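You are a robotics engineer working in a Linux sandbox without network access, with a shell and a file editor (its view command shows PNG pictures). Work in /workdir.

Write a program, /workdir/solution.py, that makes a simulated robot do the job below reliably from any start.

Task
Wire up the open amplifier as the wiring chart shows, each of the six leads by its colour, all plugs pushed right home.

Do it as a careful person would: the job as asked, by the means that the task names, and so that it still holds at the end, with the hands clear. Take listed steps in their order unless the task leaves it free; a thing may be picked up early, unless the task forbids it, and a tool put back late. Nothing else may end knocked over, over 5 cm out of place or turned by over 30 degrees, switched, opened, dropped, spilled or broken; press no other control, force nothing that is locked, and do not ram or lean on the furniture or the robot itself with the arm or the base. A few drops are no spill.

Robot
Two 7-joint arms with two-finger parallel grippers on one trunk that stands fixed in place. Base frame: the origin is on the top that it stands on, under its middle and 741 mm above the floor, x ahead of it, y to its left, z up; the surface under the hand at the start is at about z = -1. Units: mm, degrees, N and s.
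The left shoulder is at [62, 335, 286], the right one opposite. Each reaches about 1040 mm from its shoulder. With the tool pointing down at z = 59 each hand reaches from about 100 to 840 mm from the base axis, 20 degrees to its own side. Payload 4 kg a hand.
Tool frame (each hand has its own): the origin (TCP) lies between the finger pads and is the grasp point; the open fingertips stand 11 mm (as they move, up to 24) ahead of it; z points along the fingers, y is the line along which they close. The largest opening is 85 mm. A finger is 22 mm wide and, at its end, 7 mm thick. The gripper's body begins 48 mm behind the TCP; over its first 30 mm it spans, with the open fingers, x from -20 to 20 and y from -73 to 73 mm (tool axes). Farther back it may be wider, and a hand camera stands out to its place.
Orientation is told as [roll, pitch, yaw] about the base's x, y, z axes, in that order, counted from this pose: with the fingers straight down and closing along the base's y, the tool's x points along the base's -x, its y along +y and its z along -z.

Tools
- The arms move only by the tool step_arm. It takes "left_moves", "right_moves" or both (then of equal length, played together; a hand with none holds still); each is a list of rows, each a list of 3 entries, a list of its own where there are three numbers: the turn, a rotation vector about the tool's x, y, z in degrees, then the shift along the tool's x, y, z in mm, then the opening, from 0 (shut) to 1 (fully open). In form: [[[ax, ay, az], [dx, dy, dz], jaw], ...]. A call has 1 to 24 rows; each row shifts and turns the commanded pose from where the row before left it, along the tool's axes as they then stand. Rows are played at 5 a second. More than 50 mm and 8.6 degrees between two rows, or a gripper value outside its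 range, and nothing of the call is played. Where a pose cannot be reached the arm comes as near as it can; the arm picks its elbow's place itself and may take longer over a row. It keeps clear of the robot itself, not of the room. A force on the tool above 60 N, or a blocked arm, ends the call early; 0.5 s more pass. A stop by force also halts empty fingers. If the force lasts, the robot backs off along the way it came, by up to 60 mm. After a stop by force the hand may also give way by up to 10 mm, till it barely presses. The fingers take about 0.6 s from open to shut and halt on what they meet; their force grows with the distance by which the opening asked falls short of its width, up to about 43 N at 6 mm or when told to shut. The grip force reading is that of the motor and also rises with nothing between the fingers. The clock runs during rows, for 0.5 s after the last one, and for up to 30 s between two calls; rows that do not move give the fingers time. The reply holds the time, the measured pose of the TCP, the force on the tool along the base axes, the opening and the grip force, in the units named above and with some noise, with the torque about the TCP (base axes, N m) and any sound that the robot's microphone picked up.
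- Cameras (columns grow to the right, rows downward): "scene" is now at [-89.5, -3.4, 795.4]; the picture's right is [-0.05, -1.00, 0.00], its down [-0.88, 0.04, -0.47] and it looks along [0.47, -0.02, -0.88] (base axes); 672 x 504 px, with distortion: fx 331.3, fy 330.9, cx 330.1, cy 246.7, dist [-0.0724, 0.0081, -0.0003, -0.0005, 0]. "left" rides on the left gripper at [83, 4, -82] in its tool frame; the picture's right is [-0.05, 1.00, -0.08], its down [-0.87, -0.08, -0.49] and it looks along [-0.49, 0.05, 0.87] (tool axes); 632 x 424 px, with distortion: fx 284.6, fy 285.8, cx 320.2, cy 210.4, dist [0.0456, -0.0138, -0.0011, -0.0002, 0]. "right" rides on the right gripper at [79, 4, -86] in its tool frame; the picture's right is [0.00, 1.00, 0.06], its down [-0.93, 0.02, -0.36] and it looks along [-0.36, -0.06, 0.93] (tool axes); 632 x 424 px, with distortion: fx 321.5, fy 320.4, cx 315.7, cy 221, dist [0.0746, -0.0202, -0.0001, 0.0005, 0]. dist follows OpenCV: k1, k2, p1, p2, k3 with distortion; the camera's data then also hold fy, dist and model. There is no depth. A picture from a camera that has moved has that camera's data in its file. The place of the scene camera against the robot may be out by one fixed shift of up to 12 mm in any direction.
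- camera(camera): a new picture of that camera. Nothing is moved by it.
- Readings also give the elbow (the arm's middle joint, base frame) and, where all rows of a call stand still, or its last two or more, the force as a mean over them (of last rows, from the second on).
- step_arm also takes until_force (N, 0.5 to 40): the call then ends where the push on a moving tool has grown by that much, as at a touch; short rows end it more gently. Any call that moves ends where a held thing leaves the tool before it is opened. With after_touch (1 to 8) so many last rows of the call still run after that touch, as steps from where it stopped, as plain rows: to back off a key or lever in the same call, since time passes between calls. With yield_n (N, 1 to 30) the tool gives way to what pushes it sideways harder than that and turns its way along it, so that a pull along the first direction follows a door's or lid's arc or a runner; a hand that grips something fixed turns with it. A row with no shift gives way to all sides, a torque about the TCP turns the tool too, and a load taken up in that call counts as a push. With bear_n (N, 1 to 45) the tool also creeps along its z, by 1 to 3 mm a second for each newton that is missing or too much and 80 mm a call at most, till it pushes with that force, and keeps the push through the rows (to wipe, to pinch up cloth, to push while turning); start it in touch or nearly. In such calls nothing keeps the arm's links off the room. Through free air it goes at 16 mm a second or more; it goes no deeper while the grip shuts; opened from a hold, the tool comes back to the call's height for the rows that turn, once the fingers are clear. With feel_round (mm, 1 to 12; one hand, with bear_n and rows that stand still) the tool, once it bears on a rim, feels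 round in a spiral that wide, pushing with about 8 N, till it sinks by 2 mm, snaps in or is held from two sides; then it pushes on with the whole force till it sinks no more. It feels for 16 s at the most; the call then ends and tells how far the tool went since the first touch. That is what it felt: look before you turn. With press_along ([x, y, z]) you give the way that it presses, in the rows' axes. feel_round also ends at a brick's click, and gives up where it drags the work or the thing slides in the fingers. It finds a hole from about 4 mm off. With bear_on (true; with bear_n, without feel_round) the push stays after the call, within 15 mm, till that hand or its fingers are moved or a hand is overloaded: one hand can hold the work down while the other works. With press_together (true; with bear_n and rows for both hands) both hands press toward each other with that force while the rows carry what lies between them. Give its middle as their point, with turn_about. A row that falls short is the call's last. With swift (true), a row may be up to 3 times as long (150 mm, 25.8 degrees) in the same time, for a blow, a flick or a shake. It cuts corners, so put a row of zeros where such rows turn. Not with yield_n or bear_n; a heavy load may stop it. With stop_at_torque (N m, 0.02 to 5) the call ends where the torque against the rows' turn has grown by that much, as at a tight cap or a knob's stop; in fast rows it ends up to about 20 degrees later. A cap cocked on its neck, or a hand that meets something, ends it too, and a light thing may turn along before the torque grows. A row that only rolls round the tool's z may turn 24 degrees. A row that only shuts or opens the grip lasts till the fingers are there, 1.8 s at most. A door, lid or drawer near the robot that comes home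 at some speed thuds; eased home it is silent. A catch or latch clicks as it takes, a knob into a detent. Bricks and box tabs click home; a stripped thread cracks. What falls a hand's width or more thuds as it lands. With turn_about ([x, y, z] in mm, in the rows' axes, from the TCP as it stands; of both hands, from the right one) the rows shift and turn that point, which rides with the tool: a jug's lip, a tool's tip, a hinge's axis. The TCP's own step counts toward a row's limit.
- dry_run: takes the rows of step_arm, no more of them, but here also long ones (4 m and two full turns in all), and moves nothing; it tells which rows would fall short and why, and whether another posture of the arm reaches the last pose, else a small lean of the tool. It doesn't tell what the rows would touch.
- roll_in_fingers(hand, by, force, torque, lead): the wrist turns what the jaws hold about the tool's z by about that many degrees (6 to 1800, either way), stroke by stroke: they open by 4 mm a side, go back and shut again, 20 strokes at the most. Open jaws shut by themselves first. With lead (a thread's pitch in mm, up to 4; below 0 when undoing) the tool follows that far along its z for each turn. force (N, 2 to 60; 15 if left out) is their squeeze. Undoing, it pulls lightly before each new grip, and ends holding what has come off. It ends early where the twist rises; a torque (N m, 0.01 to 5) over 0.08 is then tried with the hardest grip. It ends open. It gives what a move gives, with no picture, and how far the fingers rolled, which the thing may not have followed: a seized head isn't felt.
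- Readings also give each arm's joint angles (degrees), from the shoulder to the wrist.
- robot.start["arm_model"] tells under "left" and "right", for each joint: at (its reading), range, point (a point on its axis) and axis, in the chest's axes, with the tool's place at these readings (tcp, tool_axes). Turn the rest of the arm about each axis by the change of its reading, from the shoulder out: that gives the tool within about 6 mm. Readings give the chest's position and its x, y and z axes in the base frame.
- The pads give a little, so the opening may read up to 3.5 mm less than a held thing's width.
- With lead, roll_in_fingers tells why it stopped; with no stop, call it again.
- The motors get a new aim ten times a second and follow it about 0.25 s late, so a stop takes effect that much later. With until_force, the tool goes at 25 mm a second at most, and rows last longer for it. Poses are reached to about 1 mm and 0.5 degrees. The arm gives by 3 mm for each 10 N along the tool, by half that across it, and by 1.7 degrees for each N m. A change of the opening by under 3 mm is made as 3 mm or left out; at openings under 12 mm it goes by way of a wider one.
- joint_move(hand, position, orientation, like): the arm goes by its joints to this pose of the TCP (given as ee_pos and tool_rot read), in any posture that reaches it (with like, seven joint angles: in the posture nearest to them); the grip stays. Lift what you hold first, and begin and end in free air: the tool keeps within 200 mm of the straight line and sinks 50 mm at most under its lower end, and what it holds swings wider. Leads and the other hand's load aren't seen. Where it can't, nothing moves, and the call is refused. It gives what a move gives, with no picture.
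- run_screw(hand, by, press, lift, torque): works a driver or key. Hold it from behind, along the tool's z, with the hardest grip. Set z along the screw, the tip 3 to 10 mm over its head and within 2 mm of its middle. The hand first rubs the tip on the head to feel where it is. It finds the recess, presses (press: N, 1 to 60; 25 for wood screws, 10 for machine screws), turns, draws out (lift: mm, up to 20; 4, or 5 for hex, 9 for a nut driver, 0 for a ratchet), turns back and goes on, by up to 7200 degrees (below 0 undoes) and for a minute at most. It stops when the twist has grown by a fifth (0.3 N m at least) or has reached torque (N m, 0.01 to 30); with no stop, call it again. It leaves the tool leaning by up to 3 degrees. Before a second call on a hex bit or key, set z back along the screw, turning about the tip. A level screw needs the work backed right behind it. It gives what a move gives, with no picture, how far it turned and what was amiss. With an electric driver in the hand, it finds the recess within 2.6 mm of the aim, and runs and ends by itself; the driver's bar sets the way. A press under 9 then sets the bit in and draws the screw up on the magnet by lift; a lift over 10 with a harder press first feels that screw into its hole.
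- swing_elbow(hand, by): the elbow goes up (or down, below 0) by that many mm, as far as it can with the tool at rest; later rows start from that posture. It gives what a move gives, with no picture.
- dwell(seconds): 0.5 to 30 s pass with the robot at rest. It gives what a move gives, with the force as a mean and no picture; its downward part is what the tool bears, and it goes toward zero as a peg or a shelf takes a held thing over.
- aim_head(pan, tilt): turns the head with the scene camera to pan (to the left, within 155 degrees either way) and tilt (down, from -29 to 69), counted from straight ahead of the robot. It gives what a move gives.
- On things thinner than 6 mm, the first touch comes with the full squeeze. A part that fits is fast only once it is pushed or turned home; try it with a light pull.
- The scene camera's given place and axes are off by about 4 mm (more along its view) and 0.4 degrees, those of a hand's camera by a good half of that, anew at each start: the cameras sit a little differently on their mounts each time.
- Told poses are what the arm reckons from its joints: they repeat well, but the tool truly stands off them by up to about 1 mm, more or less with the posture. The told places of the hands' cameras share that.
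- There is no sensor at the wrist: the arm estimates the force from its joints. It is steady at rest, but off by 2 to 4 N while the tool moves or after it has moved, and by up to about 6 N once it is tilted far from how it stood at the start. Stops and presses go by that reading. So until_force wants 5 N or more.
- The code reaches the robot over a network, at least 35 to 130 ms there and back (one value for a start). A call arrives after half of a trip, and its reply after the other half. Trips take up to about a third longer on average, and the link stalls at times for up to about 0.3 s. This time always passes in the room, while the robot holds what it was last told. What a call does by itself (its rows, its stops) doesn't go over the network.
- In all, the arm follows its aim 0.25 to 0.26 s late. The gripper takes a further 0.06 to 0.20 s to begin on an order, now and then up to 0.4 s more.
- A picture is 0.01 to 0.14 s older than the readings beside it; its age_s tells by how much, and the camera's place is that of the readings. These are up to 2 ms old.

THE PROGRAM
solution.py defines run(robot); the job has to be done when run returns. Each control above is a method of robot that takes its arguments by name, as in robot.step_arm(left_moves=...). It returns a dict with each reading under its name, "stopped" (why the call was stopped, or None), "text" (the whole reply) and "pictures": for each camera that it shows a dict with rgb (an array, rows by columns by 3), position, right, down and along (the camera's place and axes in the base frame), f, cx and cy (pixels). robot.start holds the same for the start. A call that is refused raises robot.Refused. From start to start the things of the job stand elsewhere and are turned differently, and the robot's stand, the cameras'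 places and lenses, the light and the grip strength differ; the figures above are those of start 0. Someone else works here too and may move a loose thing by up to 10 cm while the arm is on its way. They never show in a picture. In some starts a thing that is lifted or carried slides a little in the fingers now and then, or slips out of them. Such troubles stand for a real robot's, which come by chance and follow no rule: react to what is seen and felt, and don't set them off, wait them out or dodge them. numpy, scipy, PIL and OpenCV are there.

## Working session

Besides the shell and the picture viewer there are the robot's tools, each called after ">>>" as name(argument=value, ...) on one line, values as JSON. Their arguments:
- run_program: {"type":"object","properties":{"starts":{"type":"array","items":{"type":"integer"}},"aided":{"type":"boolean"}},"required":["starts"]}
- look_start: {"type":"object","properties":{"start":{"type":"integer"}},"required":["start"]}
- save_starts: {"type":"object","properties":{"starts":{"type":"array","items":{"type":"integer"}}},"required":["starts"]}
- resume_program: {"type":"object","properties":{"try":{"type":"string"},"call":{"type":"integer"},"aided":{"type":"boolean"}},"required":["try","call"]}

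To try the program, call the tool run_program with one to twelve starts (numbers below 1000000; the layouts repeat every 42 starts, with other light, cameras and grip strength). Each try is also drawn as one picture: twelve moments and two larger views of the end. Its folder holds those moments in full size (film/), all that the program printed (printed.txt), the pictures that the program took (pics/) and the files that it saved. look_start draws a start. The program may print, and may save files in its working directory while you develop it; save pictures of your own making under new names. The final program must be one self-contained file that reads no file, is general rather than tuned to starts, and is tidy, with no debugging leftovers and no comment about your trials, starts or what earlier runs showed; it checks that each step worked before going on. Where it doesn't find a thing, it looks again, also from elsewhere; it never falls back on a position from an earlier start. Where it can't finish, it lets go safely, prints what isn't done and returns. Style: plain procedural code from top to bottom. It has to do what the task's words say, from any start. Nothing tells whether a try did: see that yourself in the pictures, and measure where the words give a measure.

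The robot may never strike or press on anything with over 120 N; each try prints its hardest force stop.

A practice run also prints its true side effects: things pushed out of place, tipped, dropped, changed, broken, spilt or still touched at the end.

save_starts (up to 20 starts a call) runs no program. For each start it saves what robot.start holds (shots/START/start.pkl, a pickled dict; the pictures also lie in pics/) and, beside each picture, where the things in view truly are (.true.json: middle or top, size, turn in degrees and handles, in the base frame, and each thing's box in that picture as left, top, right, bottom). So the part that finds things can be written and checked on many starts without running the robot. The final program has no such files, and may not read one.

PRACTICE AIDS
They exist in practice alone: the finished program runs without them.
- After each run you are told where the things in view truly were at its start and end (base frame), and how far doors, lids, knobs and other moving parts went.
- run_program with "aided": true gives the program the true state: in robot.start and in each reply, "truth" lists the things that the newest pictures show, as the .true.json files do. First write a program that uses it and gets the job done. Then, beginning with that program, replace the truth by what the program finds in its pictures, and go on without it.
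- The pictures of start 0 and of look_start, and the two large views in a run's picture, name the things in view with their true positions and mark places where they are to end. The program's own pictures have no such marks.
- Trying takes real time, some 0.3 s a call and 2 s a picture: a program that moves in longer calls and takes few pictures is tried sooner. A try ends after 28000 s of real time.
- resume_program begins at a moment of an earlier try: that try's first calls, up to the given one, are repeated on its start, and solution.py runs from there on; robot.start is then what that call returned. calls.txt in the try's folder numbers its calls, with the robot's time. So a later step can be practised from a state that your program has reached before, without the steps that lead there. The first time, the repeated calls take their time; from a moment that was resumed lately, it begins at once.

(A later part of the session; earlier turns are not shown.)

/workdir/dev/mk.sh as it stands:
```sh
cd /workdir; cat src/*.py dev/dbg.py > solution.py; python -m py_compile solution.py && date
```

View /tmp/a.png

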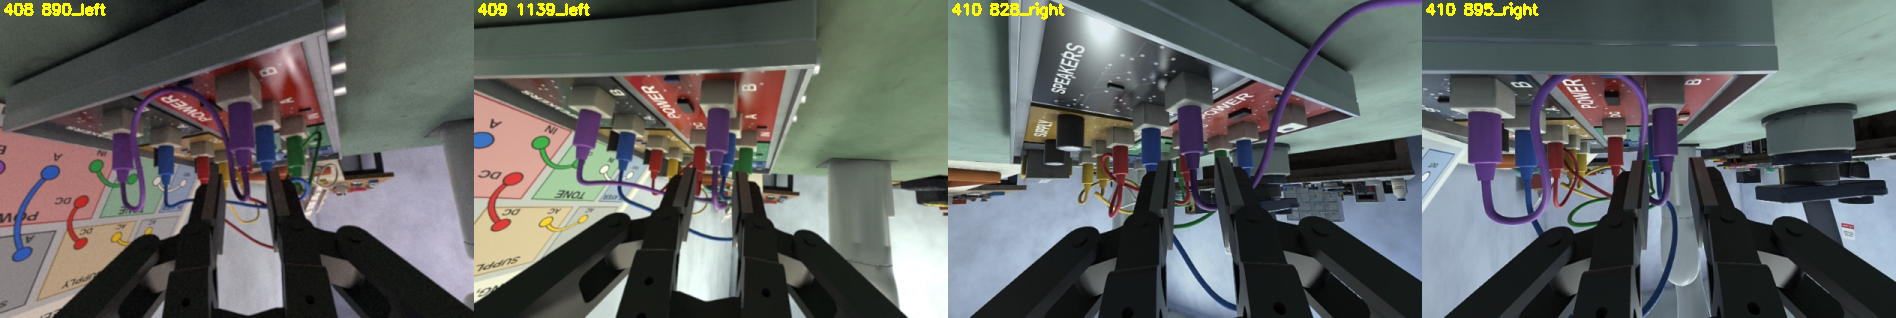

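View /tmp/m.png

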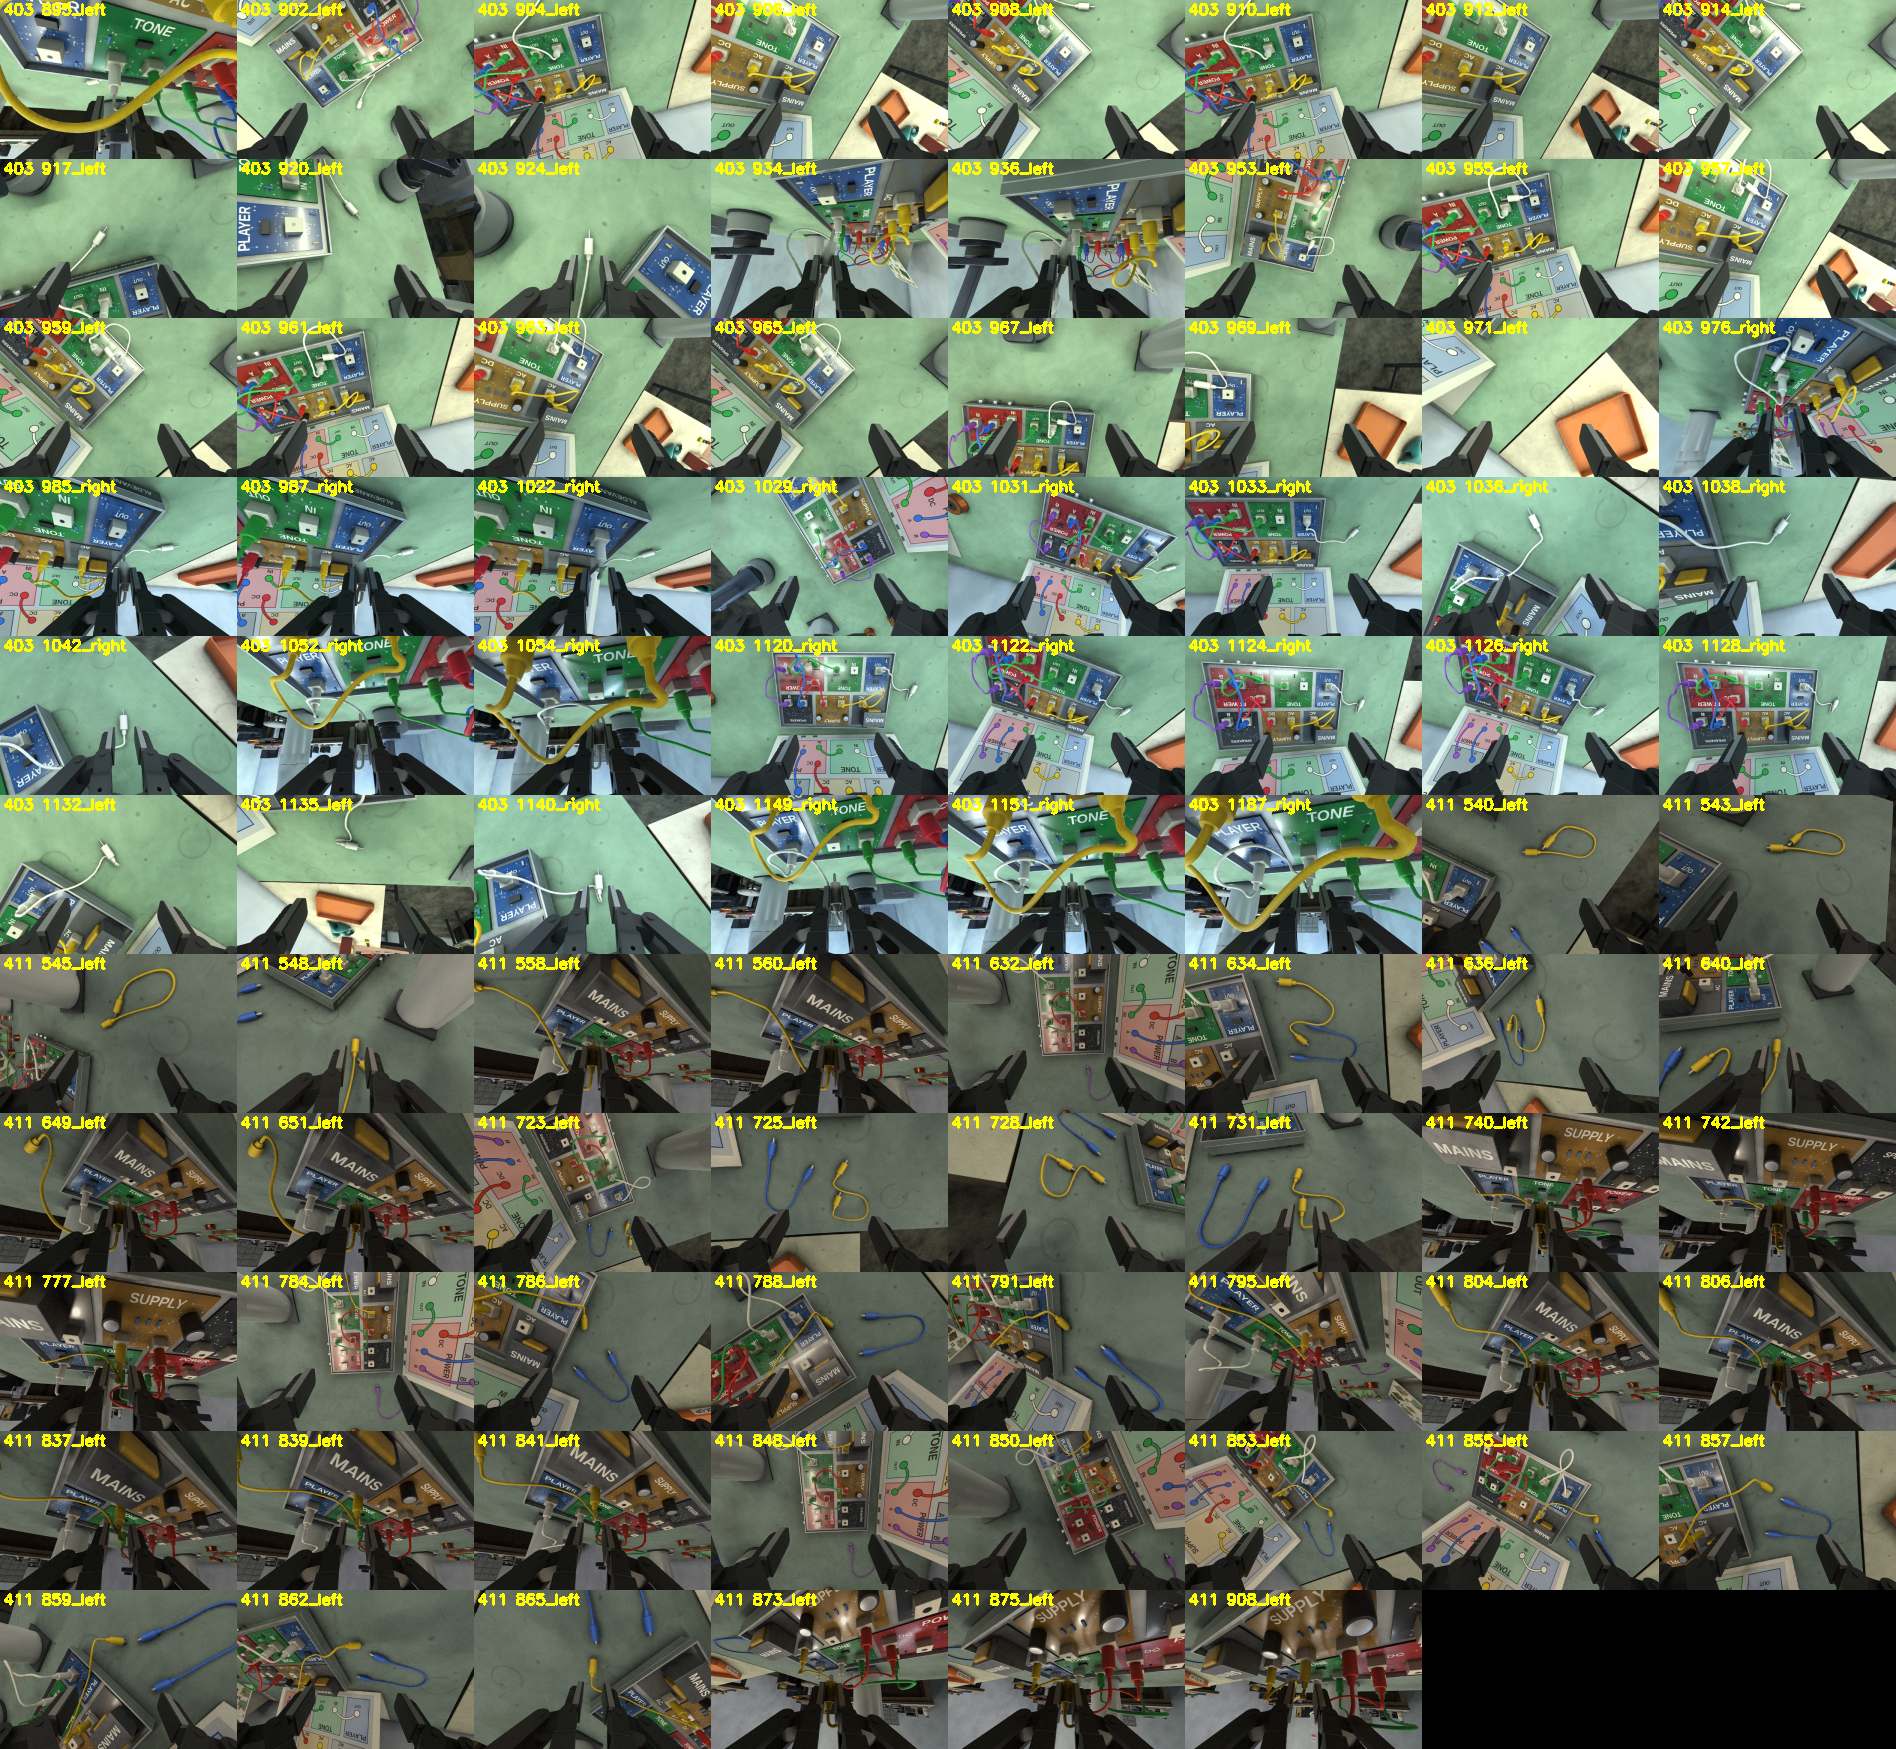

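```bash
cd /workdir; cp solution.py dev/solution_v13_validated.py; rm -rf src_v13; cp -r src src_v13; sh dev/mk.sh; df -h /workdir | tail -1
```

```text
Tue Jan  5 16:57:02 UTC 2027
/dev/vda        252G   24G   58G  29% /
```

>>> run_program(starts=[412,413,414,415,416,417,418,419,420,421,422,428], aided=true)

```text
start 412: the program ran to its end; ended at 1799 s after 962 calls; force stops 0; side effects: none; picture: runs/043_start412/film.png
truly, at the start (base frame, mm): yellow lead middle [317.0, 329.0, 2.0]; yellow plug middle [265.0, 269.0, 5.0], turned 153.0 degrees; yellow plug middle [301.0, 255.0, 5.0], turned 154.0 degrees; red lead middle [193.0, -270.0, 1.0]; red plug middle [189.0, -170.0, 5.0], turned 163.0 degrees; red plug middle [291.0, -275.0, 5.0], turned -73.0 degrees; white lead middle [372.0, 333.0, 3.0]; white plug middle [353.0, 259.0, 5.0], turned 3.0 degrees; white plug middle [392.0, 253.0, 5.0], turned 0.0 degrees; green lead middle [382.0, -293.0, 1.0]; green plug middle [358.0, -222.0, 5.0], turned 13.0 degrees; green plug middle [377.0, -212.0, 5.0], turned -177.0 degrees; blue lead middle [491.0, 331.0, 1.0]; blue plug middle [412.0, 280.0, 5.0], turned -23.0 degrees; blue plug middle [508.0, 257.0, 5.0], turned -49.0 degrees; purple lead middle [459.0, -327.0, 1.0]
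truly, at the end (base frame, mm): yellow lead middle [321.0, 111.0, 91.0]; yellow plug middle [324.0, 49.0, 55.0], turned -130.0 degrees; yellow plug middle [325.0, 110.0, 54.0], turned -108.0 degrees; red lead middle [324.0, 2.0, 90.0]; red plug middle [324.0, -1.0, 54.0], turned 58.0 degrees; red plug middle [267.0, -22.0, 55.0], turned 151.0 degrees; white lead middle [238.0, 86.0, 89.0]; white plug middle [236.0, 82.0, 52.0], turned -30.0 degrees; white plug middle [236.0, 147.0, 52.0], turned 168.0 degrees; green lead middle [230.0, 28.0, 88.0]; green plug middle [222.0, -21.0, 52.0], turned -98.0 degrees; green plug middle [235.0, 35.0, 52.0], turned 151.0 degrees; blue lead middle [267.0, -81.0, 107.0]; blue plug middle [234.0, -64.0, 55.0], turned -11.0 degrees; blue plug middle [323.0, -60.0, 54.0], turned 88.0 degrees; purple lead middle [276.0, -123.0, 71.0]

start 413: the program ran to its end; ended at 2172 s after 1158 calls; force stops 0; side effects: none; picture: runs/043_start413/film.png
truly, at the start (base frame, mm): yellow lead middle [192.0, 359.0, 3.0]; yellow plug middle [216.0, 291.0, 6.0], turned -155.0 degrees; yellow plug middle [268.0, 322.0, 6.0], turned -124.0 degrees; red lead middle [225.0, -119.0, 4.0]; red plug middle [179.0, -57.0, 6.0], turned 40.0 degrees; red plug middle [159.0, -106.0, 6.0], turned 69.0 degrees; white lead middle [365.0, 356.0, 3.0]; white plug middle [303.0, 319.0, 6.0], turned -7.0 degrees; white plug middle [340.0, 273.0, 6.0], turned 159.0 degrees; green lead middle [331.0, -308.0, 3.0]; green plug middle [256.0, -263.0, 6.0], turned -144.0 degrees; green plug middle [309.0, -237.0, 6.0], turned -157.0 degrees; blue lead middle [425.0, 301.0, 3.0]; blue plug middle [444.0, 240.0, 6.0], turned 50.0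 degrees; blue plug middle [466.0, 231.0, 6.0], turned -178.0 degrees; purple lead middle [431.0, -270.0, 3.0]
truly, at the end (base frame, mm): yellow lead middle [385.0, 60.0, 76.0]; yellow plug middle [389.0, 112.0, 52.0], turned -106.0 degrees; red lead middle [367.0, 11.0, 106.0]; red plug middle [409.0, 11.0, 52.0], turned 148.0 degrees; white lead middle [277.0, 111.0, 86.0]; white plug middle [313.0, 69.0, 50.0], turned 140.0 degrees; white plug middle [301.0, 128.0, 50.0], turned 23.0 degrees; green lead middle [355.0, -14.0, 87.0]; green plug middle [322.0, 27.0, 50.0], turned -29.0 degrees; green plug middle [321.0, -27.0, 50.0], turned -58.0 degrees; blue lead middle [359.0, -64.0, 96.0]; blue plug middle [340.0, -63.0, 52.0], turned -27.0 degrees; blue plug middle [420.0, -42.0, 52.0], turned -154.0 degrees; purple lead middle [414.0, -102.0, 84.0]; purple plug middle [349.0, -102.0, 52.0], turned 129.0 degrees

start 414: the program ran to its end; ended at 1795 s after 941 calls; force stops 0; side effects: none; picture: runs/043_start414/film.png
truly, at the start (base frame, mm): red lead middle [225.0, -90.0, -3.0]; red plug middle [164.0, -71.0, 0.0], turned 32.0 degrees; red plug middle [173.0, -21.0, 0.0], turned 64.0 degrees; white lead middle [358.0, 480.0, -3.0]; white plug middle [306.0, 418.0, 0.0], turned 158.0 degrees; white plug middle [397.0, 396.0, 0.0], turned 74.0 degrees; green lead middle [369.0, -71.0, -2.0]; green plug middle [333.0, 7.0, 0.0], turned -143.0 degrees; green plug middle [324.0, -40.0, 0.0], turned 24.0 degrees; blue lead middle [487.0, 515.0, -3.0]; blue plug middle [433.0, 477.0, 0.0], turned 170.0 degrees; blue plug middle [482.0, 424.0, 0.0], turned 140.0 degrees; purple lead middle [432.0, -119.0, -3.0]; purple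 plug middle [487.0, -81.0, 1.0], turned -127.0 degrees; purple plug middle [480.0, -59.0, 0.0], turned -27.0 degrees; orange tray middle [441.0, 744.0, 7.0], turned -106.0 degrees
truly, at the end (base frame, mm): yellow lead middle [321.0, 259.0, 73.0]; yellow plug middle [341.0, 223.0, 47.0], turned -45.0 degrees; yellow plug middle [344.0, 281.0, 47.0], turned -108.0 degrees; red lead middle [293.0, 149.0, 80.0]; red plug middle [338.0, 175.0, 47.0], turned -64.0 degrees; red plug middle [283.0, 158.0, 47.0], turned 121.0 degrees; white lead middle [291.0, 288.0, 86.0]; white plug middle [258.0, 258.0, 45.0], turned -177.0 degrees; white plug middle [261.0, 319.0, 45.0], turned 56.0 degrees; green lead middle [247.0, 189.0, 70.0]; green plug middle [256.0, 214.0, 45.0], turned 129.0 degrees; green plug middle [241.0, 161.0, 45.0], turned 55.0 degrees; blue lead middle [272.0, 125.0, 69.0]; blue plug middle [250.0, 120.0, 47.0], turned -61.0 degrees; blue plug middle [335.0, 120.0, 47.0], turned 36.0 degrees; purple lead middle [292.0, 106.0, 92.0]

start 415: the program ran to its end; ended at 1704 s after 916 calls; force stops 0; side effects: none; picture: runs/043_start415/film.png
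truly, at the start (base frame, mm): yellow lead middle [135.0, 239.0, 0.0]; yellow plug middle [178.0, 167.0, 3.0], turned 43.0 degrees; yellow plug middle [216.0, 243.0, 3.0], turned -103.0 degrees; red lead middle [122.0, -170.0, 0.0]; red plug middle [75.0, -118.0, 3.0], turned 8.0 degrees; red plug middle [135.0, -80.0, 3.0], turned 13.0 degrees; white lead middle [269.0, 292.0, 0.0]; white plug middle [240.0, 201.0, 3.0], turned -2.0 degrees; white plug middle [293.0, 232.0, 3.0], turned 172.0 degrees; green lead middle [311.0, -292.0, 1.0]; green plug middle [362.0, -238.0, 3.0], turned 162.0 degrees; green plug middle [327.0, -222.0, 3.0], turned -36.0 degrees; blue lead middle [437.0, 289.0, 0.0]; blue plug middle [365.0, 256.0, 3.0], turned -39.0 degrees; blue plug middle [446.0, 203.0, 3.0], turned -174.0 degrees; purple lead middle [412.0, -350.0, 0.0]
truly, at the end (base frame, mm): yellow lead middle [376.0, -1.0, 66.0]; yellow plug middle [378.0, 39.0, 51.0], turned 177.0 degrees; red lead middle [321.0, -44.0, 93.0]; red plug middle [368.0, -67.0, 51.0], turned 140.0 degrees; red plug middle [312.0, -83.0, 51.0], turned 129.0 degrees; white lead middle [308.0, 51.0, 62.0]; white plug middle [296.0, 81.0, 49.0], turned 65.0 degrees; white plug middle [290.0, 19.0, 49.0], turned 24.0 degrees; green lead middle [279.0, -59.0, 120.0]; green plug middle [286.0, -26.0, 49.0], turned -89.0 degrees; green plug middle [269.0, -79.0, 49.0], turned 62.0 degrees; blue lead middle [295.0, -120.0, 100.0]; blue plug middle [277.0, -121.0, 51.0], turned -25.0 degrees; blue plug middle [363.0, -124.0, 51.0], turned 74.0 degrees; purple lead middle [311.0, -191.0, 77.0]; purple plug middle [273.0, -162.0, 51.0], turned 45.0 degrees

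start 416: the program ran to its end; ended at 2888 s after 1581 calls; force stops 0; side effects: none; picture: runs/043_start416/film.png
truly, at the start (base frame, mm): yellow lead middle [182.0, 286.0, 1.0]; yellow plug middle [157.0, 217.0, 5.0], turned 173.0 degrees; yellow plug middle [237.0, 212.0, 5.0], turned -161.0 degrees; red lead middle [227.0, -378.0, 1.0]; red plug middle [164.0, -327.0, 5.0], turned 41.0 degrees; red plug middle [200.0, -308.0, 5.0], turned -149.0 degrees; white lead middle [237.0, 315.0, 1.0]; white plug middle [260.0, 234.0, 5.0], turned -177.0 degrees; white plug middle [293.0, 265.0, 5.0], turned -136.0 degrees; green lead middle [244.0, -310.0, 1.0]; green plug middle [216.0, -216.0, 5.0], turned -173.0 degrees; green plug middle [276.0, -256.0, 5.0], turned -22.0 degrees; blue lead middle [388.0, 274.0, 1.0]; blue plug middle [402.0, 185.0, 5.0], turned 180.0 degrees; blue plug middle [463.0, 248.0, 5.0], turned 145.0 degrees; purple lead middle [435.0, -342.0, 1.0]
truly, at the end (base frame, mm): yellow lead middle [254.0, 87.0, 99.0]; yellow plug middle [266.0, 33.0, 55.0], turned -85.0 degrees; yellow plug middle [267.0, 95.0, 55.0], turned -87.0 degrees; red lead middle [236.0, -23.0, 74.0]; red plug middle [266.0, -18.0, 55.0], turned -70.0 degrees; red plug middle [208.0, -39.0, 55.0], turned 142.0 degrees; white lead middle [178.0, 85.0, 77.0]; white plug middle [176.0, 65.0, 53.0], turned -120.0 degrees; white plug middle [177.0, 131.0, 52.0], turned -13.0 degrees; green lead middle [147.0, -11.0, 81.0]; green plug middle [163.0, -39.0, 52.0], turned 5.0 degrees; green plug middle [176.0, 18.0, 53.0], turned 75.0 degrees; blue lead middle [218.0, -107.0, 105.0]; blue plug middle [176.0, -82.0, 55.0], turned -8.0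 degrees; blue plug middle [266.0, -77.0, 55.0], turned -31.0 degrees; purple lead middle [217.0, -98.0, 66.0]

start 417: the program ran to its end; ended at 1786 s after 982 calls; force stops 0; side effects: none; picture: runs/043_start417/film.png
truly, at the start (base frame, mm): yellow lead middle [157.0, 213.0, -2.0]; yellow plug middle [109.0, 143.0, 2.0], turned -8.0 degrees; yellow plug middle [205.0, 140.0, 2.0], turned -169.0 degrees; red lead middle [196.0, -273.0, -2.0]; red plug middle [146.0, -216.0, 2.0], turned 5.0 degrees; red plug middle [223.0, -189.0, 2.0], turned 6.0 degrees; white lead middle [295.0, 377.0, -2.0]; white plug middle [286.0, 287.0, 2.0], turned 28.0 degrees; white plug middle [350.0, 336.0, 2.0], turned -12.0 degrees; green lead middle [341.0, -217.0, -2.0]; green plug middle [277.0, -188.0, 2.0], turned 30.0 degrees; green plug middle [315.0, -129.0, 2.0], turned 40.0 degrees; blue lead middle [425.0, 317.0, -2.0]; blue plug middle [398.0, 237.0, 2.0], turned -165.0 degrees; blue plug middle [501.0, 265.0, 2.0], turned -147.0 degrees; purple lead middle [417.0, -257.0, -2.0]
truly, at the end (base frame, mm): yellow lead middle [365.0, 135.0, 85.0]; yellow plug middle [387.0, 87.0, 47.0], turned -100.0 degrees; yellow plug middle [383.0, 143.0, 47.0], turned -99.0 degrees; red lead middle [344.0, 57.0, 66.0]; red plug middle [391.0, 41.0, 47.0], turned 171.0 degrees; red plug middle [341.0, 18.0, 47.0], turned 134.0 degrees; white lead middle [274.0, 130.0, 83.0]; white plug middle [304.0, 109.0, 45.0], turned 77.0 degrees; white plug middle [299.0, 168.0, 45.0], turned 31.0 degrees; green lead middle [316.0, 56.0, 70.0]; green plug middle [307.0, 67.0, 45.0], turned -38.0 degrees; green plug middle [301.0, 14.0, 45.0], turned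 -69.0 degrees; blue lead middle [358.0, 12.0, 98.0]; blue plug middle [396.0, -12.0, 47.0], turned -75.0 degrees; blue plug middle [315.0, -23.0, 47.0], turned -6.0 degrees; purple lead middle [335.0, -70.0, 101.0]

start 418: the program ran to its end; ended at 2269 s after 1085 calls; force stops 0; side effects: none; picture: runs/043_start418/film.png
truly, at the start (base frame, mm): yellow lead middle [153.0, 353.0, 1.0]; yellow plug middle [153.0, 281.0, 5.0], turned 16.0 degrees; yellow plug middle [198.0, 284.0, 5.0], turned -165.0 degrees; red lead middle [165.0, -331.0, 1.0]; red plug middle [142.0, -262.0, 5.0], turned 3.0 degrees; red plug middle [210.0, -255.0, 5.0], turned -9.0 degrees; white lead middle [300.0, 353.0, 1.0]; white plug middle [291.0, 284.0, 5.0], turned -177.0 degrees; white plug middle [312.0, 270.0, 5.0], turned 172.0 degrees; green lead middle [383.0, -283.0, 1.0]; green plug middle [397.0, -237.0, 5.0], turned -176.0 degrees; green plug middle [336.0, -205.0, 5.0], turned 9.0 degrees; blue lead middle [378.0, 302.0, 1.0]; blue plug middle [424.0, 233.0, 5.0], turned -143.0 degrees; blue plug middle [427.0, 258.0, 5.0], turned 29.0 degrees; purple lead middle [467.0, -331.0, 1.0]
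truly, at the end (base frame, mm): yellow lead middle [327.0, 109.0, 89.0]; yellow plug middle [327.0, 51.0, 53.0], turned -98.0 degrees; yellow plug middle [324.0, 110.0, 53.0], turned -103.0 degrees; red lead middle [313.0, 9.0, 66.0]; red plug middle [330.0, 2.0, 53.0], turned 155.0 degrees; red plug middle [276.0, -21.0, 53.0], turned -37.0 degrees; white lead middle [268.0, 116.0, 97.0]; white plug middle [235.0, 140.0, 51.0], turned 169.0 degrees; white plug middle [239.0, 77.0, 51.0], turned -8.0 degrees; green lead middle [243.0, -26.0, 92.0]; green plug middle [233.0, -24.0, 51.0], turned -87.0 degrees; green plug middle [241.0, 32.0, 51.0], turned 169.0 degrees; blue lead middle [268.0, -34.0, 91.0]; blue plug middle [333.0, -55.0, 53.0], turned -104.0 degrees; blue plug middle [247.0, -64.0, 53.0], turned -14.0 degrees; purple lead middle [290.0, -68.0, 105.0]

start 419: the program ran to its end; ended at 1689 s after 896 calls; force stops 0; side effects: none; picture: runs/043_start419/film.png
truly, at the start (base frame, mm): yellow lead middle [252.0, 336.0, 0.0]; yellow plug middle [267.0, 290.0, 3.0], turned 22.0 degrees; yellow plug middle [238.0, 250.0, 3.0], turned 179.0 degrees; red lead middle [282.0, -338.0, 0.0]; red plug middle [225.0, -288.0, 3.0], turned -130.0 degrees; red plug middle [306.0, -253.0, 4.0], turned -17.0 degrees; white lead middle [349.0, 319.0, 0.0]; white plug middle [309.0, 266.0, 3.0], turned -9.0 degrees; white plug middle [363.0, 227.0, 3.0], turned -167.0 degrees; green lead middle [299.0, -253.0, 0.0]; green plug middle [277.0, -175.0, 3.0], turned 159.0 degrees; green plug middle [330.0, -178.0, 3.0], turned -170.0 degrees; blue lead middle [429.0, 325.0, 0.0]; blue plug middle [435.0, 290.0, 3.0], turned -138.0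 degrees; blue plug middle [452.0, 231.0, 3.0], turned 165.0 degrees; purple lead middle [456.0, -235.0, 0.0]
truly, at the end (base frame, mm): yellow lead middle [314.0, 95.0, 86.0]; yellow plug middle [348.0, 64.0, 53.0], turned -172.0 degrees; yellow plug middle [345.0, 125.0, 53.0], turned -103.0 degrees; red lead middle [291.0, 6.0, 85.0]; red plug middle [295.0, -11.0, 53.0], turned 125.0 degrees; red plug middle [351.0, 13.0, 53.0], turned 154.0 degrees; white lead middle [219.0, 115.0, 104.0]; white plug middle [257.0, 90.0, 51.0], turned 10.0 degrees; white plug middle [253.0, 155.0, 51.0], turned 95.0 degrees; green lead middle [285.0, 5.0, 103.0]; green plug middle [260.0, 43.0, 51.0], turned -36.0 degrees; green plug middle [251.0, -14.0, 51.0], turned -83.0 degrees; blue lead middle [289.0, -26.0, 93.0]; blue plug middle [354.0, -46.0, 53.0], turned -105.0 degrees; blue plug middle [265.0, -56.0, 53.0], turned -26.0 degrees; purple lead middle [307.0, -62.0, 75.0]

start 420: the program ran to its end; ended at 1685 s after 885 calls; force stops 0; side effects: none; picture: runs/043_start420/film.png
truly, at the start (base frame, mm): yellow lead middle [219.0, 217.0, 2.0]; yellow plug middle [190.0, 173.0, 5.0], turned 163.0 degrees; yellow plug middle [180.0, 138.0, 5.0], turned -49.0 degrees; red lead middle [103.0, -96.0, 1.0]; red plug middle [110.0, -8.0, 5.0], turned 142.0 degrees; red plug middle [99.0, -64.0, 5.0], turned -132.0 degrees; white lead middle [355.0, 295.0, 2.0]; white plug middle [391.0, 230.0, 5.0], turned 87.0 degrees; white plug middle [429.0, 251.0, 5.0], turned -138.0 degrees; green lead middle [308.0, -272.0, 2.0]; green plug middle [271.0, -236.0, 5.0], turned -37.0 degrees; green plug middle [341.0, -173.0, 5.0], turned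 20.0 degrees; blue lead middle [500.0, 327.0, 2.0]; blue plug middle [448.0, 311.0, 5.0], turned -180.0 degrees; blue plug middle [476.0, 232.0, 5.0], turned 138.0 degrees; purple lead middle [379.0, -297.0, 2.0]
truly, at the end (base frame, mm): yellow lead middle [378.0, 123.0, 90.0]; yellow plug middle [387.0, 62.0, 56.0], turned -106.0 degrees; yellow plug middle [392.0, 123.0, 56.0], turned -135.0 degrees; red lead middle [347.0, 13.0, 79.0]; red plug middle [383.0, 10.0, 56.0], turned -23.0 degrees; red plug middle [324.0, -7.0, 56.0], turned 104.0 degrees; white lead middle [331.0, 135.0, 81.0]; white plug middle [305.0, 166.0, 53.0], turned -177.0 degrees; white plug middle [300.0, 101.0, 53.0], turned -9.0 degrees; green lead middle [314.0, 43.0, 86.0]; green plug middle [296.0, 53.0, 53.0], turned -21.0 degrees; green plug middle [279.0, -3.0, 53.0], turned -74.0 degrees; blue lead middle [316.0, -55.0, 75.0]; blue plug middle [288.0, -47.0, 56.0], turned -25.0 degrees; blue plug middle [378.0, -49.0, 56.0], turned 87.0 degrees; purple lead middle [331.0, -110.0, 69.0]

start 421: the program ran to its end; ended at 1572 s after 872 calls; force stops 0; side effects: none; picture: runs/043_start421/film.png
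truly, at the start (base frame, mm): yellow lead middle [149.0, 197.0, -1.0]; yellow plug middle [151.0, 111.0, 3.0], turned 69.0 degrees; yellow plug middle [245.0, 175.0, 3.0], turned -120.0 degrees; red lead middle [255.0, -382.0, -1.0]; red plug middle [215.0, -304.0, 3.0], turned 3.0 degrees; red plug middle [278.0, -315.0, 3.0], turned -163.0 degrees; white lead middle [366.0, 278.0, -1.0]; white plug middle [370.0, 200.0, 3.0], turned 27.0 degrees; white plug middle [440.0, 222.0, 3.0], turned -139.0 degrees; green lead middle [383.0, -305.0, -1.0]; green plug middle [312.0, -285.0, 3.0], turned -158.0 degrees; green plug middle [323.0, -240.0, 3.0], turned 60.0 degrees; blue lead middle [543.0, 324.0, -1.0]; blue plug middle [476.0, 262.0, 3.0], turned -36.0 degrees; blue plug middle [581.0, 246.0, 3.0], turned -168.0 degrees; purple lead middle [497.0, -329.0, -1.0]
truly, at the end (base frame, mm): yellow lead middle [368.0, 57.0, 89.0]; yellow plug middle [400.0, 11.0, 56.0], turned -138.0 degrees; yellow plug middle [398.0, 75.0, 56.0], turned -105.0 degrees; red lead middle [338.0, -31.0, 89.0]; red plug middle [401.0, -43.0, 57.0], turned 152.0 degrees; red plug middle [341.0, -67.0, 56.0], turned 124.0 degrees; white lead middle [297.0, 59.0, 63.0]; white plug middle [304.0, 42.0, 53.0], turned -40.0 degrees; white plug middle [303.0, 111.0, 53.0], turned 178.0 degrees; green lead middle [321.0, -69.0, 82.0]; green plug middle [294.0, -68.0, 54.0], turned 32.0 degrees; green plug middle [305.0, -8.0, 53.0], turned -90.0 degrees; blue lead middle [335.0, -83.0, 88.0]; blue plug middle [402.0, -105.0, 56.0], turned -90.0 degrees; blue plug middle [308.0, -113.0, 56.0], turned -13.0 degrees; purple lead middle [355.0, -121.0, 84.0]

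start 422: the program ran to its end; ended at 1964 s after 1149 calls; force stops 0; side effects: none; picture: runs/043_start422/film.png
truly, at the start (base frame, mm): yellow lead middle [372.0, 285.0, -4.0]; yellow plug middle [310.0, 256.0, 0.0], turned -34.0 degrees; yellow plug middle [333.0, 209.0, 0.0], turned 96.0 degrees; red lead middle [160.0, -196.0, -4.0]; red plug middle [101.0, -154.0, 0.0], turned -149.0 degrees; red plug middle [170.0, -105.0, 0.0], turned -7.0 degrees; white lead middle [405.0, 279.0, -1.0]; white plug middle [435.0, 203.0, 0.0], turned -1.0 degrees; white plug middle [416.0, 210.0, 0.0], turned 3.0 degrees; green lead middle [316.0, -320.0, -4.0]; green plug middle [308.0, -223.0, 0.0], turned 132.0 degrees; green plug middle [363.0, -280.0, 0.0], turned -172.0 degrees; blue lead middle [456.0, 307.0, -4.0]; blue plug middle [468.0, 223.0, 0.0], turned -172.0 degrees; blue plug middle [493.0, 249.0, 0.0], turned 14.0 degrees; purple lead middle [451.0, -335.0, -4.0]
truly, at the end (base frame, mm): yellow lead middle [349.0, 28.0, 79.0]; yellow plug middle [352.0, 65.0, 51.0], turned -93.0 degrees; yellow plug middle [355.0, 2.0, 51.0], turned 114.0 degrees; red lead middle [304.0, -45.0, 82.0]; red plug middle [300.0, -74.0, 51.0], turned 151.0 degrees; red plug middle [357.0, -50.0, 51.0], turned -164.0 degrees; white lead middle [250.0, 65.0, 58.0]; white plug middle [262.0, 31.0, 49.0], turned -3.0 degrees; white plug middle [259.0, 98.0, 49.0], turned 89.0 degrees; green lead middle [295.0, -58.0, 82.0]; green plug middle [254.0, -76.0, 49.0], turned 36.0 degrees; green plug middle [264.0, -17.0, 49.0], turned -91.0 degrees; blue lead middle [295.0, -90.0, 87.0]; blue plug middle [360.0, -111.0, 51.0], turned -86.0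 degrees; blue plug middle [268.0, -120.0, 51.0], turned -9.0 degrees; purple lead middle [308.0, -169.0, 62.0]

start 428: the program ran to its end; ended at 1672 s after 878 calls; force stops 0; side effects: none; picture: runs/043_start428/film.png
truly, at the start (base frame, mm): yellow lead middle [78.0, 662.0, 0.0]; yellow plug middle [58.0, 590.0, 4.0], turned 15.0 degrees; yellow plug middle [132.0, 589.0, 4.0], turned -147.0 degrees; red lead middle [165.0, 137.0, 0.0]; red plug middle [124.0, 215.0, 4.0], turned -175.0 degrees; red plug middle [229.0, 204.0, 4.0], turned -29.0 degrees; white lead middle [346.0, 768.0, 0.0]; white plug middle [299.0, 720.0, 4.0], turned -24.0 degrees; white plug middle [322.0, 679.0, 4.0], turned 156.0 degrees; green lead middle [349.0, 102.0, 1.0]; green plug middle [283.0, 154.0, 4.0], turned 55.0 degrees; green plug middle [322.0, 176.0, 4.0], turned 23.0 degrees; blue lead middle [453.0, 781.0, 0.0]; blue plug middle [416.0, 750.0, 4.0], turned -173.0 degrees; blue plug middle [444.0, 681.0, 4.0], turned 152.0 degrees; purple lead middle [390.0, 110.0, 2.0]
truly, at the end (base frame, mm): yellow lead middle [333.0, 478.0, 86.0]; yellow plug middle [342.0, 470.0, 57.0], turned 77.0 degrees; yellow plug middle [338.0, 534.0, 57.0], turned 144.0 degrees; red lead middle [327.0, 397.0, 68.0]; red plug middle [286.0, 389.0, 57.0], turned -169.0 degrees; red plug middle [345.0, 416.0, 57.0], turned -117.0 degrees; white lead middle [229.0, 504.0, 80.0]; white plug middle [245.0, 497.0, 54.0], turned -65.0 degrees; white plug middle [241.0, 566.0, 54.0], turned 75.0 degrees; green lead middle [232.0, 393.0, 86.0]; green plug middle [239.0, 386.0, 54.0], turned 119.0 degrees; green plug middle [248.0, 447.0, 54.0], turned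 -90.0 degrees; blue lead middle [286.0, 343.0, 76.0]; blue plug middle [255.0, 342.0, 57.0], turned -52.0 degrees; blue plug middle [349.0, 353.0, 57.0], turned 101.0 degrees; purple lead middle [291.0, 288.0, 74.0]
```

```bash
cd /workdir; cat runs/043_*/printed.txt; python dev/brief.py runs/043_* | cut -c1-230
```

```text
412: |Y138 7 8 loop?F loop?F |R363 move 4 loop?F loop?F SNAG:deli loop?F loop?F 9 |G768 3 2 loop?F loop?F |W996 0 TF loop?F loop?F 1 |B1218 5s move 10p2 loop?F loop?F loop?F loop?F |P1527 tx loop?F loop?F loop?F loop?F 11 loop?F l
413: |Y120 move 7 move move move move pull 7 8sp2 loop?F loop?F |R706 4 loop?F loop?F 9s loop?F loop?F |G946 3 2sp3 |W1153 0 loop?F loop?F 1s |B1377 5 move thud INSP5,-2 AMP INSP14,-5 INSP7,-2 10 loop?T TURNOVER SNAG:drag loop?F |
414: |Y116 7 8 |W320 0 pull 0 1 loop?F loop?F |R717 4 loop?F loop?F move 9 |G975 2s 3 |B1207 5 move 10s |P1514 move 11s 6 END1795
415: |Y133 move 7 8 loop?F loop?F |R438 move 4 loop?F loop?F move 9 loop?F loop?F |G768 2 3 |B995 5 10s |P1230 11s 6 loop?F loop?F loop?F loop?F |W1477 1 loop?F loop?F 0 END1704
416: |G141 3sp5X noroute move 3 slip 2s |Y680 move 7 8 loop?F loop?F |R977 4 loop?F loop?F 9sX loop?F loop?F 9s |B1325 drag 5 10s loop?F loop?F loop?F loop?F loop?F loop?F |P1639 11p2 loop?F loop?F loop?F loop?F noroute loop?F loo
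417: |Y137 move TF 7p2 8p2 loop?F loop?F |R449 move 4 loop?F loop?F 9 loop?F loop?F |G756 3 2sX 2s loop?F loop?F |W1092 0 loop?F loop?F 1 |B1313 5 10p2 |P1565 6 11p2 END1786
418: |Y144 move 7 8 loop?F loop?F |R485 move 4sX loop?F loop?F 4s loop?F loop?F 9 |G984 3 2 |W1196 tx tx tx move 1 0 loop?F loop?F |B1676 5 10 |P1932 11 6p0X 6 END2268
419: |Y127 7 8p2 loop?F loop?F |R358 4 loop?F loop?F slip 9 loop?F loop?F |G605 3s 2 |W815 1 0s |B1042 5sp3 10p2 |P1332 6p0X 11s 6s END1689
420: |Y125 7 8 loop?F loop?F |R370 4s 9 |G610 3 2 |B827 5 move 10s |P1129 11 6 loop?F loop?F loop?F loop?F |W1398 0 loop?F loop?F move 1p2 END1685
421: |Y137 7 8 loop?F loop?F |R368 4 loop?F loop?F 9s loop?F loop?F |G608 2 3 loop?F loop?F |B842 5 10 |P1105 11 6 loop?F loop?F loop?F loop?F |W1351 0s 1 END1572
422: |Y122 7 move 8 loop?F loop?F |R395 4 loop?F loop?F 9sX loop?F loop?F 9s loop?F loop?F |G762 2 3 loop?F loop?F |W989 move 1 0sX 0sX 0 |B1524 5s 10 |P1769 11s 6 END1964
428: |R116 4 9 |G344 2s 3 |Y603 7 8 |B803 5 move move 10 |P1153 6 move 11s loop?F loop?F loop?F loop?F |W1436 0 loop?F loop?F 1 END1672
```

```bash
cd /workdir; python dev/brief.py runs/043_* | sed 's/ loop?F//g' | grep -E '^(412|413|416)'; for d in runs/043_*; do tail -1 $d/log.txt | tr ',' '\n' | wc -l; done | xargs; cat dev/flow.sh; sh dev/flow.sh 043_start413 1370 1900 200
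```

```text
412: |Y138 7 8 |R363 move 4 SNAG:deli 9 |G768 3 2 |W996 0 TF 1 |B1218 5s move 10p2 |P1527 tx 11 6 END1799
413: |Y120 move 7 move move move move pull 7 8sp2 |R706 4 9s |G946 3 2sp3 |W1153 0 1s |B1377 5 move thud INSP5,-2 AMP INSP14,-5 INSP7,-2 10 loop?T TURNOVER SNAG:drag |P1962 6 11 END2172
416: |G141 3sp5X noroute move 3 slip 2s |Y680 move 7 8 |R977 4 9sX 9s |B1325 drag 5 10s |P1639 11p2 noroute 6 |W1898 move 0 TF 1p0X move 1p0X move 1sX pull slip 0 move 1sX 1s END2888
12 12 12 12 12 12 12 12 12 12 12 12
grep -v "refine\|sight\|touch\|probe\b\|bear\|heard snap\|take_standing True\|pull_out True\|heard pop$\|  pick \|  move None" runs/$1/log.txt | awk -v a=$2 -v b=$3 '$1>=a && $1<=b' | cut -c1-6,12- | sed -e 's/np.float64//g; s/\.0\b//g; s/  */ /g; s/array//g; s/ err .*call/ call/; s/ back [0-9.]* gap.* tip z/ tip/; s/\. / /g; s/\.\]/]/g;s/, /,/g' | cut -c1-${4:-150}
 1377 find blue pick #111 ['[444 241 6] h-51 t0 s1.80','[466 232 6] h-69 t0 s1.79'] [([444,240,6],90),([467,231,6],90)]
 1404 take_up [ 5.1 -0 33.6] skew 0.44 tip 1.78 ([447,242,6],90) call 770
 1404 route sock 5 side -30 way (-131,224,0) [ 21 49 -0 101 -37 67 -25] 6.8 rank 0/16
 1497 finish True True | -0.6,0.7,0,3 -11,20.6,11,3 -11,20.7,15,3 -10.9,20.7,21,3 -10.9,20.7,27,3 -10.8,20.6,32,3 -10.9,20.5,4,3 -10.9,20.5,-1,3
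 1498 GAP #115 0.4 ([296,-42,52],3) 11.35
 1498 PUSH 5 True right probes 1 shoulder 0 lean 45 tip 1.78 call 808
 1522 move ('left','[ 198 -110 6] h-120 t0 s1.80','back 12 lean 0 flip 1 cost 8.9',([ 242.2,-194.6,24 ]))
 1522 find blue move #118 ['[ 198 -110 6] h-120 t0 s1.80'] [([296,-42,52],3),([197,-111,6],90)]
 1548 take_up [12.2 0 19.2] skew 0 tip 1.65 ([198,-111,6],90) call 831
 1576 find blue pick #121 ['[ 252 -156 6] h-94 t0 s1.80'] [([296,-43,52],2),([252,-157,6],90)]
 1604 take_up [ 7.5 -0 31.3] skew 0 tip 1.73 ([251,-158,6],90) call 853
 1604 route sock 10 side -50 way False [ 9 56 0 95 -48 72 -26] 0.8 rank 0/5
 1604 felt [[-0.1,2.2,-2.9]]
 1625 no view right [379.3 -37.9 5.7]
 1625 no view left [379.3 -37.9 5.7]
 1625 no view right [379.3 -37.9 5.7]
 1625 no view left [379.3 -37.9 5.7]
 1634 find blue pick #125 ['[ 305 -153 10] h-109 t27 s1.80'] [([295,-43,52],3),([304,-153,10],63)]
 1652 take_up [ 8.9 -0 30.6] skew 0 tip 9.71 ([304,-153,10],63) call 876
 1652 route sock 10 side -80 way False [ 4 50 0 122 -78 56 -10] 0.8 rank 0/5
 1652 felt [[-2.5,0.6,-2]]
 1657 heard thud
 1691 INSPECT #129 set() [ 5.4 -2.9]
 1691 no view right [379.3 -37.9 5.7]
 1691 no view left [379.3 -37.9 5.7]
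 1691 no view right [379.3 -37.9 5.7]
 1691 no view left [379.3 -37.9 5.7]
 1702 find blue pick #132 ['[ 324 -152 9] h-101 t18 s1.62'] [([304,-48,52],3),([324,-153,9],73)]
 1721 take_up [ 9.2 -0 30.4] skew 0 tip 6.51 ([324,-153,9],73) call 907
 1721 route sock 10 side -80 way False [ 3 50 -0 120 -77 57 -11] 2.8 rank 0/5
 1721 felt [[-2,0.8,-0.7]]
 1726 AMP MOVED [ 7 -7 0] step_arm ['wire_lead','plug_in','deliver','feel_along','follow'] call 910
 1758 INSPECT #136 set() [14.2 -5.9]
 1758 no view right [387.7 -39.7 5.7]
 1758 no view left [387.7 -39.7 5.7]
 1758 no view right [387.7 -39.7 5.7]
 1758 no view left [387.7 -39.7 5.7]
 1764 move ('left','[ 363 -149 10] h-94 t25 s1.46','back 12 lean 0 flip 1 cost 16.4',([ 211.8,-159.9,24 ]))
 1764 find blue pick #138 ['[ 363 -149 10] h-94 t25 s1.46'] [([327,-60,52],3),([362,-150,10],65)]
 1784 take_up [ 4.1 -0 32.9] skew 0 tip 7.83 ([363,-150,10],65) call 936
 1784 route sock 10 side -50 way False [ 14 49 -0 95 -40 63 -36] 2.4 rank 0/3
 1784 felt [[-2.6,0.6,-1.6]]
 1820 INSPECT #142 set() [ 7.3 -2.2]
 1820 no view right [410 -42.1 5.7]
 1820 no view left [410 -42.1 5.7]
 1820 no view right [410 -42.1 5.7]
 1820 no view left [410 -42.1 5.7]
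 1829 find blue pick #144 ['[ 388 -148 10] h-69 t27 s1.78'] [([339,-64,52],3),([388,-149,10],63)]
 1850 take_up [ 8.3 -0 31.6] skew 0 tip 10.66 ([388,-148,10],63) call 964
 1850 route sock 10 side -80 way False [ 3 52 -0 114 -73 58 -17] 6.3 rank 0/3
 1875 felt [[0.1,-1.9,-4.1]]
 1890 finish True True | -0,0.4,0,4 -9.1,22.7,10,4 -9.2,22.7,14,4 -9.5,21.9,18,5 -9.5,21.9,24,5 -9.5,21.8,29,5 -9.4,21.4,31,5 -9,21.3,6,5 -8.9,21.3,0,4
 1892 GAP #148 0.2 ([420,-41,52],4) 11.24
 1892 PUSH 10 True right probes 1 shoulder 0 lean 35 tip 10.66 call 1001
```

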